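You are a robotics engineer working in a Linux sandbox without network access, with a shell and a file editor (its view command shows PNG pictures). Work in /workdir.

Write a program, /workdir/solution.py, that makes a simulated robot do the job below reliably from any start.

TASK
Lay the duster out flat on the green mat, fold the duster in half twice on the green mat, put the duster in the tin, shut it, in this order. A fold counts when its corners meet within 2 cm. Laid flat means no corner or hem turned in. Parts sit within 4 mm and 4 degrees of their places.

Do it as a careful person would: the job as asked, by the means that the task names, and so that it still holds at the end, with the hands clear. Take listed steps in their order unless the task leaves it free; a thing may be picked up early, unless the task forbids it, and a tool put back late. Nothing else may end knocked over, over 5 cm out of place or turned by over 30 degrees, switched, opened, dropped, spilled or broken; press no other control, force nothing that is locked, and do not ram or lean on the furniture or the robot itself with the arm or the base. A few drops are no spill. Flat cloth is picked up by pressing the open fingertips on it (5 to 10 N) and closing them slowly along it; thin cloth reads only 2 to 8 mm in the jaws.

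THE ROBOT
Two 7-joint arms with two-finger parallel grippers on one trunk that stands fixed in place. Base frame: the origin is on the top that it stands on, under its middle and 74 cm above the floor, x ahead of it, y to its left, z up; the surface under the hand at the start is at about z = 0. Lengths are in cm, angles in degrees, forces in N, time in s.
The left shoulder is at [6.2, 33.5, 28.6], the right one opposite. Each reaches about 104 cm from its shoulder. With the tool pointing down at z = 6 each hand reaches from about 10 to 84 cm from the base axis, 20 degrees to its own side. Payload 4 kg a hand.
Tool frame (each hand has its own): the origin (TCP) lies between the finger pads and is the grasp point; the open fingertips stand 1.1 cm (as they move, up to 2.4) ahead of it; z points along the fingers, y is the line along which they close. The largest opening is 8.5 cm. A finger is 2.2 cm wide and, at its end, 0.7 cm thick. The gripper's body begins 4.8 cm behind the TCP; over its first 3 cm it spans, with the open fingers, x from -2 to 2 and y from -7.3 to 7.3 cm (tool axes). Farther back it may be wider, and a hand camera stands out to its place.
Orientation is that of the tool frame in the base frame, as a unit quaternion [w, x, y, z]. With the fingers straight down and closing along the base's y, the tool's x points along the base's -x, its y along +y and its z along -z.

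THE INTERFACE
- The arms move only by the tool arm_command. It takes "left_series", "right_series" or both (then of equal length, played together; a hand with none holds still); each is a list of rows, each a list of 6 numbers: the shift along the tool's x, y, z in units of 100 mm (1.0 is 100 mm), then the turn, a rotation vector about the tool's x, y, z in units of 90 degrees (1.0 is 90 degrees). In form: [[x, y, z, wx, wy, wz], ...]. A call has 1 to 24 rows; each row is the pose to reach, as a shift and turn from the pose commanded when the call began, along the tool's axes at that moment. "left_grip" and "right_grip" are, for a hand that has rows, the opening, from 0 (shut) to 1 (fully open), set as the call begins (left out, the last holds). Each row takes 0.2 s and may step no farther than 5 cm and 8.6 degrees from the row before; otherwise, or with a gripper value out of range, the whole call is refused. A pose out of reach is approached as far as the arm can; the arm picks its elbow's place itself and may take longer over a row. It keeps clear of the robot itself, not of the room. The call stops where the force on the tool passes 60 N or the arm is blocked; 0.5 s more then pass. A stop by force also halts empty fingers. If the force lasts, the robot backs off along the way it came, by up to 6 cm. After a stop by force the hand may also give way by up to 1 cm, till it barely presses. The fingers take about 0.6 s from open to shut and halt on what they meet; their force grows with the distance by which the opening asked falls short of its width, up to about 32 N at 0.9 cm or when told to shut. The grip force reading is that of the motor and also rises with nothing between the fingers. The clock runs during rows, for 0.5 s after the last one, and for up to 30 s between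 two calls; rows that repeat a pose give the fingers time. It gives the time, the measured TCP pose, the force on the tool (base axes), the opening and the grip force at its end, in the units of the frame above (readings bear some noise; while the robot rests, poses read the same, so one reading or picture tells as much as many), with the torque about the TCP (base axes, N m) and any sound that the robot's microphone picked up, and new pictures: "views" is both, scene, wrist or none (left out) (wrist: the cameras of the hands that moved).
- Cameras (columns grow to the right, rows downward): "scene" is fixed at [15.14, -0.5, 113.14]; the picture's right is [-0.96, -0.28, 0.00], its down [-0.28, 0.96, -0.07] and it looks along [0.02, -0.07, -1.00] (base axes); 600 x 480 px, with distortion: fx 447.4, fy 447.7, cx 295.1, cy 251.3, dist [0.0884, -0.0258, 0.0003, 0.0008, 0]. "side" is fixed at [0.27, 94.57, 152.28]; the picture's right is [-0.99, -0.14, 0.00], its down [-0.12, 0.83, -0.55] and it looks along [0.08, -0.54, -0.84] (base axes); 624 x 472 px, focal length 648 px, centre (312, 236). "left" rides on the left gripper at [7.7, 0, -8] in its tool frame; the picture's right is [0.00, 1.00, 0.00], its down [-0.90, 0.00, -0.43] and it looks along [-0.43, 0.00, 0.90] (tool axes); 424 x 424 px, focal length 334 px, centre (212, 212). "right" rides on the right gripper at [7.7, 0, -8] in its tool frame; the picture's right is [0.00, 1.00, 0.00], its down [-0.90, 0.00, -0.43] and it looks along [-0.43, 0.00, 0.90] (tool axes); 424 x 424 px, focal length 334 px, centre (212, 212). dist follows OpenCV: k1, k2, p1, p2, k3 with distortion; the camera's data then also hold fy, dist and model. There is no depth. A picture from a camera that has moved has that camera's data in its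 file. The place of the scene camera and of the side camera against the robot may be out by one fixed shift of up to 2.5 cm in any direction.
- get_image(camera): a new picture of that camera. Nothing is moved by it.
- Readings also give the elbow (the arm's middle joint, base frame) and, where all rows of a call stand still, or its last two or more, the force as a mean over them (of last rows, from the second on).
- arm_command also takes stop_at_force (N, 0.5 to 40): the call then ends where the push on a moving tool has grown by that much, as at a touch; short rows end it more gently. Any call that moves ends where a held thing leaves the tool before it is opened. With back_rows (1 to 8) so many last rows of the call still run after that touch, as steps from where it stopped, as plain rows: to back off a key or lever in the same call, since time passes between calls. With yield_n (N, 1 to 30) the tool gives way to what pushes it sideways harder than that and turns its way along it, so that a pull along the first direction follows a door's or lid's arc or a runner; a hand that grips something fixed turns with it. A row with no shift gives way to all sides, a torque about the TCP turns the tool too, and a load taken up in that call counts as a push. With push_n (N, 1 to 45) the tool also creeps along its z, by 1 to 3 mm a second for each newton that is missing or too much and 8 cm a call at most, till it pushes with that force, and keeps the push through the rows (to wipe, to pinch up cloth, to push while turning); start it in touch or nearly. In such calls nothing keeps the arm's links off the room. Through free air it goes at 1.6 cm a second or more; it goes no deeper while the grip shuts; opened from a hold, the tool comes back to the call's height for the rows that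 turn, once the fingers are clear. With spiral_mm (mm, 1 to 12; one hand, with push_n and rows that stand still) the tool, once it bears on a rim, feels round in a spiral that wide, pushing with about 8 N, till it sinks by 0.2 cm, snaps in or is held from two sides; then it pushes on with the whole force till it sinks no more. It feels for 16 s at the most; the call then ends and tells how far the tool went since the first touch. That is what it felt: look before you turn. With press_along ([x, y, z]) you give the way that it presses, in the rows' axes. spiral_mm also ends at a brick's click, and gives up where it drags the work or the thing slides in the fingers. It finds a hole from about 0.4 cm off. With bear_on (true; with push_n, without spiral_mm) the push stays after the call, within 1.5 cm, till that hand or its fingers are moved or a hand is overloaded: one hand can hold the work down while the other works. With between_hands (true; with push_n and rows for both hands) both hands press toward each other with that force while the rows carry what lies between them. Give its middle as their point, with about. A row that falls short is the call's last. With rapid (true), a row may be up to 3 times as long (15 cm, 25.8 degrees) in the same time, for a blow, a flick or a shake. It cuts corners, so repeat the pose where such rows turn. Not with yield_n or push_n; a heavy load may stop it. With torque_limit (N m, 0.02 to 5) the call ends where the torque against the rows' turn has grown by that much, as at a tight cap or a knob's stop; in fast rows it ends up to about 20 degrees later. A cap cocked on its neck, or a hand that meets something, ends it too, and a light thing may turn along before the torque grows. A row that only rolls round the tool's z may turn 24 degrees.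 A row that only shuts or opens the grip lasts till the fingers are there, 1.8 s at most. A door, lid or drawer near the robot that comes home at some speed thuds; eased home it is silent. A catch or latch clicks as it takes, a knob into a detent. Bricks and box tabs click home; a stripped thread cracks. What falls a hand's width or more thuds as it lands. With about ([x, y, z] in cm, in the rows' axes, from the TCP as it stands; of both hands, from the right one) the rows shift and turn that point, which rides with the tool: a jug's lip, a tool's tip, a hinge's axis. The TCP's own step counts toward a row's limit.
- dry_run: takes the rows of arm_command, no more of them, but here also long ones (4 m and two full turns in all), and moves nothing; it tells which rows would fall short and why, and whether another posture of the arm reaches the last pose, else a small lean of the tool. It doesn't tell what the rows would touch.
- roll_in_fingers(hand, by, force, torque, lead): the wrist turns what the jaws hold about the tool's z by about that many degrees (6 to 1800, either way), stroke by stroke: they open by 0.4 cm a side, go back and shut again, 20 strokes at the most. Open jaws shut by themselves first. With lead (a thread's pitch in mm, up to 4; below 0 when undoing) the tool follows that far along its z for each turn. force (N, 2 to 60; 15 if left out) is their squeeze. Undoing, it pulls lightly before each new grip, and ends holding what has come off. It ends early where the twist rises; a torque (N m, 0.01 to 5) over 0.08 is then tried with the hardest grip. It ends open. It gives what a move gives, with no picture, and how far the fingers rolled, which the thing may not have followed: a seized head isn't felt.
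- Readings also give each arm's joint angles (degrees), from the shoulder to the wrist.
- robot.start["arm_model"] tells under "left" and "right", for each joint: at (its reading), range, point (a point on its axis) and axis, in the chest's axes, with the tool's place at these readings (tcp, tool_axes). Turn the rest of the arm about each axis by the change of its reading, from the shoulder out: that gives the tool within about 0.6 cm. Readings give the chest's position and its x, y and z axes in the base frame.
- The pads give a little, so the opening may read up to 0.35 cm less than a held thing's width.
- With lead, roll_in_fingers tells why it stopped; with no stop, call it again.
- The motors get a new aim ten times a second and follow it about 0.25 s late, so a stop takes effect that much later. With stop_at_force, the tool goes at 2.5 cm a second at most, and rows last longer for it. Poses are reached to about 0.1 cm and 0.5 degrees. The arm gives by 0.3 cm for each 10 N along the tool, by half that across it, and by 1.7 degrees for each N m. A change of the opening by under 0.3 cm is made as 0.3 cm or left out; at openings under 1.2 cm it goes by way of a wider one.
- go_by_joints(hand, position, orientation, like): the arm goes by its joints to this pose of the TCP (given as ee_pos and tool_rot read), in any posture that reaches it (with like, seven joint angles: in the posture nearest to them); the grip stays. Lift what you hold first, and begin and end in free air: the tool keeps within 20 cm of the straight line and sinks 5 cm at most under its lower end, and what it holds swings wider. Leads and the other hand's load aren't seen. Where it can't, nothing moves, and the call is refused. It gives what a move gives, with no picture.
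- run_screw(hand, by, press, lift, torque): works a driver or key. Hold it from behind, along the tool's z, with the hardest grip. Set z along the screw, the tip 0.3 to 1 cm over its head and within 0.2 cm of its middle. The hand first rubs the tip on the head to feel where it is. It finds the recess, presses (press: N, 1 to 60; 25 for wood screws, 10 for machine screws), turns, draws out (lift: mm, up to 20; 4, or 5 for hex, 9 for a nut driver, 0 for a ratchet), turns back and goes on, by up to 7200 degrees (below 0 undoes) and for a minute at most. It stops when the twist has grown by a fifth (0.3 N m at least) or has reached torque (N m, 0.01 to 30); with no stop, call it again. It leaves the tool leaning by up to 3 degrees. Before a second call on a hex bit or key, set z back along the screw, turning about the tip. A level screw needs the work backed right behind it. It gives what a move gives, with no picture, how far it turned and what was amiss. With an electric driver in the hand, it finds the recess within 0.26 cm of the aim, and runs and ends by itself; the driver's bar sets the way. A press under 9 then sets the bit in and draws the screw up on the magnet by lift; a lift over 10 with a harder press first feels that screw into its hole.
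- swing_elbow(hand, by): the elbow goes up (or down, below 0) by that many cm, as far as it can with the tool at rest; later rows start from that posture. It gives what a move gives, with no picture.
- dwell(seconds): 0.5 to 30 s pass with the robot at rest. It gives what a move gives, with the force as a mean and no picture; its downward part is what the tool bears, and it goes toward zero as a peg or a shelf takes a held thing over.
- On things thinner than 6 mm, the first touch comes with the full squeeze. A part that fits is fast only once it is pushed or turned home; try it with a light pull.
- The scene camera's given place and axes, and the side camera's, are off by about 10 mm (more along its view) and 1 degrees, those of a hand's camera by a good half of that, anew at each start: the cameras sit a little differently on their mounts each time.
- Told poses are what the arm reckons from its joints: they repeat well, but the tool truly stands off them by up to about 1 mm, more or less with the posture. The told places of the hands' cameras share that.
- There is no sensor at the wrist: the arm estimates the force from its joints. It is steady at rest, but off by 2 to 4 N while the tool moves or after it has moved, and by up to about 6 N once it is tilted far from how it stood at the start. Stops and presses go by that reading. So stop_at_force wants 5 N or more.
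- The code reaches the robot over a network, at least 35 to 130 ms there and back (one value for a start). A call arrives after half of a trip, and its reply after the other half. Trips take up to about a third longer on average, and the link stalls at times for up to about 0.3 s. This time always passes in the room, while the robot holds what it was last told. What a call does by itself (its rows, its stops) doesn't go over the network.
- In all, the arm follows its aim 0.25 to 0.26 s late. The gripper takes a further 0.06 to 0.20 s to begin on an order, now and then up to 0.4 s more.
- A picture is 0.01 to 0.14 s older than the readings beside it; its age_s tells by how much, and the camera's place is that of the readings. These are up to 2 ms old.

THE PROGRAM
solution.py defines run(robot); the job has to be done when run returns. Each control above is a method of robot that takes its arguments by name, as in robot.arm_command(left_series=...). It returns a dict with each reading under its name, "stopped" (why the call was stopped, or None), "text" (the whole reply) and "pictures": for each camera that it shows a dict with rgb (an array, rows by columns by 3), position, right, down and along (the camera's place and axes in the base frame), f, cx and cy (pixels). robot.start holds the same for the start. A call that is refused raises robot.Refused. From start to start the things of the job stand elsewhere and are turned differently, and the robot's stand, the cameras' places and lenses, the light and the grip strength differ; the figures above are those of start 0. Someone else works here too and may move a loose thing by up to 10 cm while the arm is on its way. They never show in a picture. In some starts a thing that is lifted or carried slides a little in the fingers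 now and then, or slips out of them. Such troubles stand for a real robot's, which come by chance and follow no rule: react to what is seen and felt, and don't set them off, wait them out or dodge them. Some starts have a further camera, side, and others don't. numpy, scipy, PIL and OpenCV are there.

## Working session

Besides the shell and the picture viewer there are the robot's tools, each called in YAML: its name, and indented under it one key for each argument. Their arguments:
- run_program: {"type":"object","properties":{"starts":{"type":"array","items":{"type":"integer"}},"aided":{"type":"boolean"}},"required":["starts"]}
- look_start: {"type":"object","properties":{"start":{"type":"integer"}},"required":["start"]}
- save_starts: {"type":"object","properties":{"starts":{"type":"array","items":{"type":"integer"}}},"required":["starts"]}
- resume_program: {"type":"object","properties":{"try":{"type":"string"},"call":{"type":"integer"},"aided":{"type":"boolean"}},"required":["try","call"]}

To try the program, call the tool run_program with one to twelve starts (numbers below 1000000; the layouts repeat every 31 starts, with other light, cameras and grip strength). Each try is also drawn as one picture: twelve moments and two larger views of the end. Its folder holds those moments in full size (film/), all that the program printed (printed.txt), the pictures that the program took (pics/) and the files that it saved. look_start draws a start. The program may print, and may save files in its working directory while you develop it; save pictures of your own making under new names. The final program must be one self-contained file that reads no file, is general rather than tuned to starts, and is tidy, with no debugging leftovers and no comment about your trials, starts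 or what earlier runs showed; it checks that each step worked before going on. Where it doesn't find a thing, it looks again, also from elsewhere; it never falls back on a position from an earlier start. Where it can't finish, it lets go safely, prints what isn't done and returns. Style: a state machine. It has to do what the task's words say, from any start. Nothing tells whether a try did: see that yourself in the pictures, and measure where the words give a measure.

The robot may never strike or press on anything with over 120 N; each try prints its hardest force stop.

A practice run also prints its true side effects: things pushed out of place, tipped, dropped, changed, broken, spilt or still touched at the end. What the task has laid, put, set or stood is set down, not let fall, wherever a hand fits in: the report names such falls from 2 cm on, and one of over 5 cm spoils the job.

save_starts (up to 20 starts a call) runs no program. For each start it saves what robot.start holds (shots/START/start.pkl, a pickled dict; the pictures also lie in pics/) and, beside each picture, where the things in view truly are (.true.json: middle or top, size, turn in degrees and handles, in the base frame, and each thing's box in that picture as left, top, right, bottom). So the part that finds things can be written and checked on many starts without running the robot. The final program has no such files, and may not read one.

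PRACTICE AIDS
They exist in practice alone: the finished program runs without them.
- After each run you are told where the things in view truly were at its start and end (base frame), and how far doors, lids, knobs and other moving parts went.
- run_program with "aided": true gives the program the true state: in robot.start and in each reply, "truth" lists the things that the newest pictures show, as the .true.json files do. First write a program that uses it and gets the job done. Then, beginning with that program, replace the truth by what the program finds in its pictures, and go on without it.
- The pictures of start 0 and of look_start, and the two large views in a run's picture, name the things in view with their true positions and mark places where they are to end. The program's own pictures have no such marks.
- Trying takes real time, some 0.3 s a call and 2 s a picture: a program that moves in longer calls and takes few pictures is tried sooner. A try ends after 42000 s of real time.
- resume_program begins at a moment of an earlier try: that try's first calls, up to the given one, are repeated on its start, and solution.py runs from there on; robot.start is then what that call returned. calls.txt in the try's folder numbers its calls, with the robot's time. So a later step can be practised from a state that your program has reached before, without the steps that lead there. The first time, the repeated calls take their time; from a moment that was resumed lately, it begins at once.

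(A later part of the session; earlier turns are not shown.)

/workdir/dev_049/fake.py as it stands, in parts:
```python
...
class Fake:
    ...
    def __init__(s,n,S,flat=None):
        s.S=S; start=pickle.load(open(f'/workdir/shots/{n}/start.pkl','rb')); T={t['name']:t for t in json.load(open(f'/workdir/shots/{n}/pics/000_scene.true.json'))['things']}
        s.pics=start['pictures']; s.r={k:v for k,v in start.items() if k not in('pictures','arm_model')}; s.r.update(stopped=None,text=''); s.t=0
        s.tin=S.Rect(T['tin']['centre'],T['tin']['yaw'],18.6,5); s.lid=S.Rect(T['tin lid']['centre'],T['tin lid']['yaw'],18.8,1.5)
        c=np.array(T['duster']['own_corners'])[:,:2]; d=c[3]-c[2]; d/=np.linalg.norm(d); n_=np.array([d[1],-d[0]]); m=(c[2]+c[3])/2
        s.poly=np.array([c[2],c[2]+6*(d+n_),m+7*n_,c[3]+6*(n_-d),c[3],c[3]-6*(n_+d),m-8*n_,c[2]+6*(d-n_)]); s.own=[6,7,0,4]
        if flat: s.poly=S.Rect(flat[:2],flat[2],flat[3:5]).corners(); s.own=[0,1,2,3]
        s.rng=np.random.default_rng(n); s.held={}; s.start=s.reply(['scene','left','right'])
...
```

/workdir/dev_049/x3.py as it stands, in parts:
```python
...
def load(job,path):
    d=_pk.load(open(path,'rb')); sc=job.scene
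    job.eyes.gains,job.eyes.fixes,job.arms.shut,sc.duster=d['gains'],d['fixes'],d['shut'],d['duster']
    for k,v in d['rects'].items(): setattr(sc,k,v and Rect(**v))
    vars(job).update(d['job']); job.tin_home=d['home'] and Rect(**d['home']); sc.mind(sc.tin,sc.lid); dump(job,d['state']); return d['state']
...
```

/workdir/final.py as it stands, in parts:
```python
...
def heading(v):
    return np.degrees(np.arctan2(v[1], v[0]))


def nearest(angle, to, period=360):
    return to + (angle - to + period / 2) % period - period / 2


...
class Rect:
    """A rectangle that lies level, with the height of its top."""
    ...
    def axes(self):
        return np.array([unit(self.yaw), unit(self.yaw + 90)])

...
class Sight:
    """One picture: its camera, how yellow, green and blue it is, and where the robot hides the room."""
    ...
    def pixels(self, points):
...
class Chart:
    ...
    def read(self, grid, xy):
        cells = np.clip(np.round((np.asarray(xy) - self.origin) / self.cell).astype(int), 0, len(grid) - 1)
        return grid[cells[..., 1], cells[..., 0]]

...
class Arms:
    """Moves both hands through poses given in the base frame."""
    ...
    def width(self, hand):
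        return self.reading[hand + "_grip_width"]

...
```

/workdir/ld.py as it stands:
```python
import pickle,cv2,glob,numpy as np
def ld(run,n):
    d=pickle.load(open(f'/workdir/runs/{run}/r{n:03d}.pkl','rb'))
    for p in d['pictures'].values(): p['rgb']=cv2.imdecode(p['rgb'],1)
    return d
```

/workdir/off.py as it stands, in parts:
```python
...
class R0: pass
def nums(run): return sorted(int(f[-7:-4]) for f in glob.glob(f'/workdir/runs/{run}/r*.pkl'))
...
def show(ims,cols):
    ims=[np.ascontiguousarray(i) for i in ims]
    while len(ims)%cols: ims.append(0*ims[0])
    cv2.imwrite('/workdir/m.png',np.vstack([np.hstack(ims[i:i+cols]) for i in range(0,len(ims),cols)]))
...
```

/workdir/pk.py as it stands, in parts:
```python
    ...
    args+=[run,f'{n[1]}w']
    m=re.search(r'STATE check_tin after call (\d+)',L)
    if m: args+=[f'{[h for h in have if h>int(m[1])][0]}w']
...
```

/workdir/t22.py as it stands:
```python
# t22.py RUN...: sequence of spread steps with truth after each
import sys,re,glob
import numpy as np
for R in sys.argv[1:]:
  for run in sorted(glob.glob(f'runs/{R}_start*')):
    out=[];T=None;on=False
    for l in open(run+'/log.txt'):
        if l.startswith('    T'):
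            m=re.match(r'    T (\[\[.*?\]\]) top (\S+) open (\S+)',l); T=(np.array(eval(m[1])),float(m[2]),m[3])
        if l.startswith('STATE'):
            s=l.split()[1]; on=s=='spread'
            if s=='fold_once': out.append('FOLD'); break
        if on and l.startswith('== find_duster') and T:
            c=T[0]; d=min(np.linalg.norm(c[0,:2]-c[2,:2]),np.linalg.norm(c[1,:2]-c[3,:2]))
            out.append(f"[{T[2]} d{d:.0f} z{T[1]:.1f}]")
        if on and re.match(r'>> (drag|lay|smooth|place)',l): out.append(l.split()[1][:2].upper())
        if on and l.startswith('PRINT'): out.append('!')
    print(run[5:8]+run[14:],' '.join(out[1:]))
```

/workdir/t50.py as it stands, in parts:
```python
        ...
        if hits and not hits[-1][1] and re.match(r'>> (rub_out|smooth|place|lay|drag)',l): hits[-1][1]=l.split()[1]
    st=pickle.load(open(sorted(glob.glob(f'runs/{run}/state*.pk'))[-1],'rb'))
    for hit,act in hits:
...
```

run_program:
  starts: [377,380,382,386,389,390,391,392,393,398,372,378]
  aided: true

```text
start 377: the program ran to its end; ended at 464 s after 211 calls; force stops 0; side effects: none; picture: runs/049_start377/film.png
truly, at the start (base frame, cm): duster middle [7.7, -16.3, 1.8], its own corners [[2.5, -15.2, 0.1], [7.8, -26.5, 0.1], [8.5, -26.4, 0.5], [12.1, -3.9, 0.1]], 30% lying open; green mat top [15.0, 17.0, 0.2], turned -90.0 degrees; tin top [45.0, -8.5, 0.4], turned -13.0 degrees; tin middle [45.0, -8.5, 2.5], turned -13.0 degrees; tin lid middle [37.2, -36.5, 1.8], turned -63.0 degrees
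truly, at the end (base frame, cm): duster middle [44.9, -8.1, 0.8], its own corners [[39.5, -1.1, 0.9], [40.6, 0.0, 0.9], [40.2, 0.0, 0.7], [40.2, 0.0, 0.5]], 27% lying open; green mat top [15.0, 17.0, 0.2], turned -90.0 degrees; tin top [45.1, -8.4, 0.4], turned -13.0 degrees; tin middle [45.1, -8.4, 2.5], turned -13.0 degrees; tin lid middle [37.2, -36.5, 1.8], turned -63.0 degrees; keypad phone leaflet middle [43.4, 64.0, 13.3], turned -90.0 degrees; new screen middle [24.0, 46.5, 1.3], turned -90.0 degrees; screen rest middle [23.5, 46.5, 0.6], turned -90.0 degrees; yellow scrap tray middle [8.0, 45.5, 1.3], turned -90.0 degrees
ENOUGH

start 380: the program ran to its end; ended at 477 s after 211 calls; force stops 0; side effects: none; picture: runs/049_start380/film.png
truly, at the start (base frame, cm): duster middle [9.6, -16.4, 2.0], its own corners [[4.8, -12.3, 0.2], [8.7, -26.4, 0.5], [11.3, -25.2, 2.4], [14.7, -4.0, 0.2]], 33% lying open; green mat top [15.0, 17.0, 0.2], turned -90.0 degrees; tin top [34.8, -1.2, 0.6], turned 165.0 degrees; tin middle [34.8, -1.2, 2.7], turned 165.0 degrees; tin lid middle [37.7, -36.8, 1.8], turned -156.0 degrees
truly, at the end (base frame, cm): duster middle [34.9, -0.3, 1.0], its own corners [[30.3, 7.0, 1.5], [31.3, 8.0, 1.9], [30.6, 8.1, 1.2], [30.6, 8.1, 0.9]], 26% lying open; green mat top [15.0, 17.0, 0.2], turned -90.0 degrees; tin top [35.0, -1.0, 0.6], turned 165.0 degrees; tin middle [35.0, -1.1, 2.7], turned 165.0 degrees; tin lid middle [37.7, -36.8, 1.8], turned -156.0 degrees; keypad phone leaflet middle [43.4, 64.0, 13.3], turned -90.0 degrees; new screen middle [24.0, 46.5, 1.3], turned -90.0 degrees; screen rest middle [23.5, 46.5, 0.6], turned -90.0 degrees; yellow scrap tray middle [8.0, 45.5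, 1.3], turned -90.0 degrees
ENOUGH

start 382: the program ran to its end; ended at 449 s after 211 calls; force stops 0; side effects: none; picture: runs/049_start382/film.png
truly, at the start (base frame, cm): duster middle [7.4, -15.2, 1.6], its own corners [[7.5, -13.6, 0.1], [4.7, -24.4, 0.4], [7.4, -26.1, 0.1], [15.8, -4.5, 0.1]], 36% lying open; green mat top [15.0, 17.0, 0.2], turned -90.0 degrees; tin top [42.0, -10.4, 0.4], turned 20.0 degrees; tin middle [42.0, -10.4, 2.5], turned 20.0 degrees; tin lid middle [32.5, -38.0, 1.8], turned -82.0 degrees
truly, at the end (base frame, cm): duster middle [24.3, 22.1, 0.6], its own corners [[18.0, 28.4, 1.5], [18.5, 28.7, 1.7], [17.8, 28.3, 0.6], [17.8, 28.7, 0.4]], 26% lying open; green mat top [15.0, 17.0, 0.2], turned -90.0 degrees; tin top [50.1, -18.3, 0.4], turned 21.0 degrees; tin middle [50.1, -18.3, 2.5], turned 21.0 degrees; tin lid middle [32.5, -38.0, 1.8], turned -82.0 degrees; new screen middle [24.0, 46.5, 1.3], turned -90.0 degrees; screen rest middle [23.5, 46.5, 0.6], turned -90.0 degrees; yellow scrap tray middle [8.0, 45.5, 1.3], turned -90.0 degrees; keypad phone leaflet middle [43.4, 64.0, 13.3], turned -90.0 degrees
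ENOUGH

start 386: the program ran to its end; ended at 477 s after 215 calls; force stops 0; side effects: none; picture: runs/049_start386/film.png
truly, at the start (base frame, cm): duster middle [11.2, -17.8, 1.9], its own corners [[6.4, -14.6, 0.1], [10.1, -27.7, 0.6], [17.0, -27.5, 0.2], [15.0, -5.8, 0.2]], 35% lying open; green mat top [15.0, 17.0, 0.2], turned -90.0 degrees; tin top [42.4, -2.8, 0.5], turned -135.0 degrees; tin middle [42.5, -2.8, 2.6], turned -135.0 degrees; tin lid middle [23.4, -43.1, 1.8], turned 97.0 degrees
truly, at the end (base frame, cm): duster middle [28.2, 20.5, 1.0], its own corners [[10.0, 24.9, 0.3], [31.2, 10.2, 2.2], [36.9, 11.4, 0.1], [32.1, 12.4, 1.6]], 44% lying open; green mat top [15.0, 17.0, 0.2], turned -90.0 degrees; tin top [50.6, -18.9, 0.4], turned -135.0 degrees; tin middle [50.6, -18.9, 2.5], turned -135.0 degrees; tin lid middle [23.4, -43.1, 1.8], turned 97.0 degrees; new screen middle [24.0, 46.5, 1.3], turned -90.0 degrees; screen rest middle [23.5, 46.5, 0.6], turned -90.0 degrees; yellow scrap tray middle [8.0, 45.5, 1.3], turned -90.0 degrees; keypad phone leaflet middle [43.4, 64.0, 13.3], turned -90.0 degrees
ENOUGH

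start 389: the program ran to its end; ended at 487 s after 212 calls; force stops 0; side effects: none; picture: runs/049_start389/film.png
truly, at the start (base frame, cm): duster middle [5.8, -16.9, 1.6], its own corners [[4.5, -13.2, 0.1], [4.4, -25.8, 0.2], [6.6, -27.1, 0.1], [14.0, -6.1, 0.1]], 34% lying open; green mat top [15.0, 17.0, 0.2], turned -90.0 degrees; tin top [36.8, -12.3, 0.4], turned -82.0 degrees; tin middle [36.8, -12.3, 2.5], turned -82.0 degrees; tin lid middle [41.7, -38.4, 1.8], turned 111.0 degrees
truly, at the end (base frame, cm): duster middle [36.9, -12.1, 0.8], its own corners [[29.8, -7.3, 1.2], [30.1, -6.1, 1.4], [30.3, -5.1, 1.0], [30.2, -5.3, 0.5]], 27% lying open; green mat top [15.0, 17.0, 0.2], turned -90.0 degrees; tin top [36.8, -12.5, 0.4], turned -82.0 degrees; tin middle [36.8, -12.5, 2.5], turned -82.0 degrees; tin lid middle [41.7, -38.4, 1.8], turned 111.0 degrees; red battery cover middle [17.5, 64.0, 2.4], turned -90.0 degrees; inner frame middle [17.5, 64.0, 2.4], turned -90.0 degrees; keypad phone leaflet middle [43.4, 64.0, 13.3], turned -90.0 degrees; new screen middle [24.0, 46.5, 1.3], turned -90.0 degrees; screen rest middle [23.5, 46.5, 0.6], turned -90.0 degrees; yellow scrap tray middle [8.0, 45.5, 1.3], turned -90.0 degrees
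ENOUGH

start 390: the program ran to its end; ended at 465 s after 215 calls; force stops 0; side effects: none; picture: runs/049_start390/film.png
truly, at the start (base frame, cm): duster middle [5.9, -16.4, 1.6], its own corners [[1.4, -11.7, 0.1], [3.3, -25.5, 0.5], [10.5, -27.0, 2.5], [10.3, -3.1, 0.1]], 38% lying open; green mat top [15.0, 17.0, 0.2], turned -90.0 degrees; tin top [48.5, 1.0, 0.4], turned -90.0 degrees; tin middle [48.5, 1.0, 2.5], turned -90.0 degrees; tin lid middle [31.1, -39.0, 1.8], turned -119.0 degrees
truly, at the end (base frame, cm): duster middle [48.3, 1.4, 0.8], its own corners [[42.0, 7.0, 2.0], [42.7, 8.3, 1.0], [42.0, 8.9, 0.9], [42.1, 8.7, 0.5]], 27% lying open; green mat top [15.0, 17.0, 0.2], turned -90.0 degrees; tin top [48.5, 1.1, 0.4], turned -90.0 degrees; tin middle [48.5, 1.1, 2.5], turned -90.0 degrees; tin lid middle [31.1, -39.0, 1.8], turned -119.0 degrees; red battery cover middle [17.5, 64.0, 2.4], turned -90.0 degrees; inner frame middle [17.5, 64.0, 2.4], turned -90.0 degrees; keypad phone leaflet middle [43.4, 64.0, 13.3], turned -90.0 degrees; new screen middle [24.0, 46.5, 1.3], turned -90.0 degrees; screen rest middle [23.5, 46.5, 0.6], turned -90.0 degrees; yellow scrap tray middle [8.0, 45.5, 1.3], turned -90.0 degrees
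ENOUGH

start 391: the program ran to its end; ended at 468 s after 218 calls; force stops 0; side effects: none; picture: runs/049_start391/film.png
truly, at the start (base frame, cm): duster middle [11.2, -17.8, 1.9], its own corners [[6.4, -14.6, 0.1], [10.1, -27.7, 0.6], [17.0, -27.5, 0.2], [15.0, -5.8, 0.2]], 35% lying open; green mat top [15.0, 17.0, 0.2], turned -90.0 degrees; tin top [32.1, -17.3, 0.4], turned -89.0 degrees; tin middle [32.1, -17.3, 2.5], turned -89.0 degrees; tin lid middle [29.7, -44.1, 1.8], turned 13.0 degrees
truly, at the end (base frame, cm): duster middle [32.4, -16.4, 0.8], its own corners [[25.3, -11.9, 1.7], [26.3, -10.1, 1.2], [26.4, -8.5, 1.2], [26.6, -8.5, 0.5]], 28% lying open; green mat top [15.0, 17.0, 0.2], turned -90.0 degrees; tin top [32.1, -17.4, 0.4], turned -90.0 degrees; tin middle [32.1, -17.4, 2.5], turned -90.0 degrees; tin lid middle [29.7, -44.1, 1.8], turned 13.0 degrees; red battery cover middle [17.5, 64.0, 2.4], turned -90.0 degrees; inner frame middle [17.5, 64.0, 2.4], turned -90.0 degrees; keypad phone leaflet middle [43.4, 64.0, 13.3], turned -90.0 degrees; new screen middle [24.0, 46.5, 1.3], turned -90.0 degrees; screen rest middle [23.5, 46.5, 0.6], turned -90.0 degrees; yellow scrap tray middle [8.0, 45.5, 1.3], turned -90.0 degrees
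ENOUGH

start 392: the program ran to its end; ended at 469 s after 224 calls; force stops 0; side effects: none; picture: runs/049_start392/film.png
truly, at the start (base frame, cm): duster middle [9.0, -16.4, 1.8], its own corners [[4.9, -11.6, 0.1], [5.7, -23.6, 0.2], [12.4, -27.9, 0.1], [15.7, -4.9, 0.2]], 35% lying open; green mat top [15.0, 17.0, 0.2], turned -90.0 degrees; tin top [48.9, 1.9, 0.4], turned 79.0 degrees; tin middle [48.9, 1.9, 2.5], turned 79.0 degrees; tin lid middle [39.7, -37.2, 1.8], turned -146.0 degrees
truly, at the end (base frame, cm): duster middle [24.3, 22.0, 0.7], its own corners [[19.0, 29.3, 1.4], [17.9, 27.8, 1.8], [18.2, 28.6, 0.3], [18.0, 28.3, 0.4]], 26% lying open; green mat top [15.0, 17.0, 0.2], turned -90.0 degrees; tin top [49.2, 1.9, 0.4], turned 79.0 degrees; tin middle [49.2, 1.9, 2.5], turned 79.0 degrees; tin lid middle [39.7, -37.2, 1.8], turned -146.0 degrees; red battery cover middle [17.5, 64.0, 2.4], turned -90.0 degrees; inner frame middle [17.5, 64.0, 2.4], turned -90.0 degrees; keypad phone leaflet middle [43.4, 64.0, 13.3], turned -90.0 degrees; new screen middle [24.0, 46.5, 1.3], turned -90.0 degrees; screen rest middle [23.5, 46.5, 0.6], turned -90.0 degrees; yellow scrap tray middle [8.0, 45.5, 1.3], turned -90.0 degrees
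ENOUGH

start 393: the program ran to its end; ended at 467 s after 212 calls; force stops 0; side effects: none; picture: runs/049_start393/film.png
truly, at the start (base frame, cm): duster middle [9.9, -14.8, 1.7], its own corners [[5.4, -10.1, 0.1], [6.1, -22.1, 1.2], [11.0, -24.4, 3.0], [14.9, -2.1, 0.1]], 35% lying open; green mat top [15.0, 17.0, 0.2], turned -90.0 degrees; tin top [45.0, -9.9, 0.4], turned 134.0 degrees; tin middle [45.0, -9.9, 2.5], turned 134.0 degrees; tin lid middle [42.0, -38.3, 1.8], turned 36.0 degrees
truly, at the end (base frame, cm): duster middle [44.6, -10.0, 0.8], its own corners [[36.2, -10.1, 1.6], [35.6, -9.1, 1.5], [35.2, -10.0, 1.0], [35.2, -9.8, 0.5]], 27% lying open; green mat top [15.0, 17.0, 0.2], turned -90.0 degrees; tin top [44.9, -9.6, 0.4], turned 134.0 degrees; tin middle [44.9, -9.6, 2.5], turned 134.0 degrees; tin lid middle [42.0, -38.3, 1.8], turned 36.0 degrees; keypad phone leaflet middle [43.4, 64.0, 13.3], turned -90.0 degrees; new screen middle [24.0, 46.5, 1.3], turned -90.0 degrees; screen rest middle [23.5, 46.5, 0.6], turned -90.0 degrees; yellow scrap tray middle [8.0, 45.5, 1.3], turned -90.0 degrees
ENOUGH

start 398: the program ran to its end; ended at 463 s after 213 calls; force stops 0; side effects: none; picture: runs/049_start398/film.png
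truly, at the start (base frame, cm): duster middle [4.6, -17.1, 2.0], its own corners [[0.2, -12.2, 0.1], [1.0, -27.2, 0.1], [7.6, -26.9, 0.1], [11.6, -5.5, 0.2]], 34% lying open; green mat top [15.0, 17.0, 0.2], turned -90.0 degrees; tin top [37.7, -10.6, 0.4], turned 24.0 degrees; tin middle [37.7, -10.6, 2.5], turned 24.0 degrees; tin lid middle [35.0, -40.6, 1.8], turned 131.0 degrees
truly, at the end (base frame, cm): duster middle [37.5, -10.4, 0.9], its own corners [[29.4, -8.0, 1.6], [29.4, -7.7, 1.5], [28.7, -5.7, 1.5], [28.6, -7.2, 0.5]], 27% lying open; green mat top [15.0, 17.0, 0.2], turned -90.0 degrees; tin top [37.5, -10.7, 0.4], turned 24.0 degrees; tin middle [37.5, -10.7, 2.5], turned 24.0 degrees; tin lid middle [35.0, -40.6, 1.8], turned 131.0 degrees; keypad phone leaflet middle [43.4, 64.0, 13.3], turned -90.0 degrees; new screen middle [24.0, 46.5, 1.3], turned -90.0 degrees; screen rest middle [23.5, 46.5, 0.6], turned -90.0 degrees; yellow scrap tray middle [8.0, 45.5, 1.3], turned -90.0 degrees
ENOUGH

start 372: the program ran to its end; ended at 482 s after 217 calls; force stops 0; side effects: none; picture: runs/049_start372/film.png
truly, at the start (base frame, cm): duster middle [10.2, -13.2, 2.0], its own corners [[6.0, -10.5, 0.1], [10.5, -23.5, 0.1], [14.7, -23.5, 0.1], [12.4, -1.9, 0.3]], 33% lying open; green mat top [15.0, 17.0, 0.2], turned -90.0 degrees; tin top [44.9, -7.2, 0.4], turned 54.0 degrees; tin middle [44.9, -7.2, 2.5], turned 54.0 degrees; tin lid middle [33.5, -42.2, 1.8], turned 7.0 degrees
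truly, at the end (base frame, cm): duster middle [24.0, 21.9, 0.7], its own corners [[17.6, 28.0, 1.8], [17.3, 28.9, 1.1], [18.0, 28.0, 0.8], [18.1, 28.2, 0.7]], 27% lying open; green mat top [15.0, 17.0, 0.2], turned -90.0 degrees; tin top [51.1, -17.2, 0.4], turned 54.0 degrees; tin middle [51.1, -17.2, 2.5], turned 54.0 degrees; tin lid middle [33.5, -42.2, 1.8], turned 7.0 degrees; yellow scrap tray middle [8.0, 45.5, 1.3], turned -90.0 degrees; red battery cover middle [17.5, 64.0, 2.4], turned -90.0 degrees; inner frame middle [17.5, 64.0, 2.4], turned -90.0 degrees; keypad phone leaflet middle [43.4, 64.0, 13.3], turned -90.0 degrees
ENOUGH

start 378: the program ran to its end; ended at 483 s after 231 calls; force stops 0; side effects: none; picture: runs/049_start378/film.png
truly, at the start (base frame, cm): duster middle [9.7, -14.6, 1.7], its own corners [[7.0, -12.4, 0.1], [9.1, -23.9, 0.1], [10.9, -25.6, 0.1], [14.6, -5.8, 0.1]], 33% lying open; green mat top [15.0, 17.0, 0.2], turned -90.0 degrees; tin top [38.6, -15.1, 0.4], turned -76.0 degrees; tin middle [38.6, -15.1, 2.5], turned -76.0 degrees; tin lid middle [33.2, -42.3, 1.8], turned 5.0 degrees
truly, at the end (base frame, cm): duster middle [39.3, -14.9, 0.8], its own corners [[31.7, -11.9, 1.2], [32.0, -10.3, 1.2], [31.9, -8.4, 1.8], [32.3, -8.6, 1.4]], 28% lying open; green mat top [15.0, 17.0, 0.2], turned -90.0 degrees; tin top [38.8, -15.2, 0.4], turned -75.0 degrees; tin middle [38.8, -15.2, 2.5], turned -75.0 degrees; tin lid middle [33.2, -42.3, 1.8], turned 5.0 degrees; red battery cover middle [17.5, 64.0, 2.4], turned -90.0 degrees; inner frame middle [17.5, 64.0, 2.4], turned -90.0 degrees; keypad phone leaflet middle [43.4, 64.0, 13.3], turned -90.0 degrees; new screen middle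 [24.0, 46.5, 1.3], turned -90.0 degrees; screen rest middle [23.5, 46.5, 0.6], turned -90.0 degrees; yellow scrap tray middle [8.0, 45.5, 1.3], turned -90.0 degrees
ENOUGH
```

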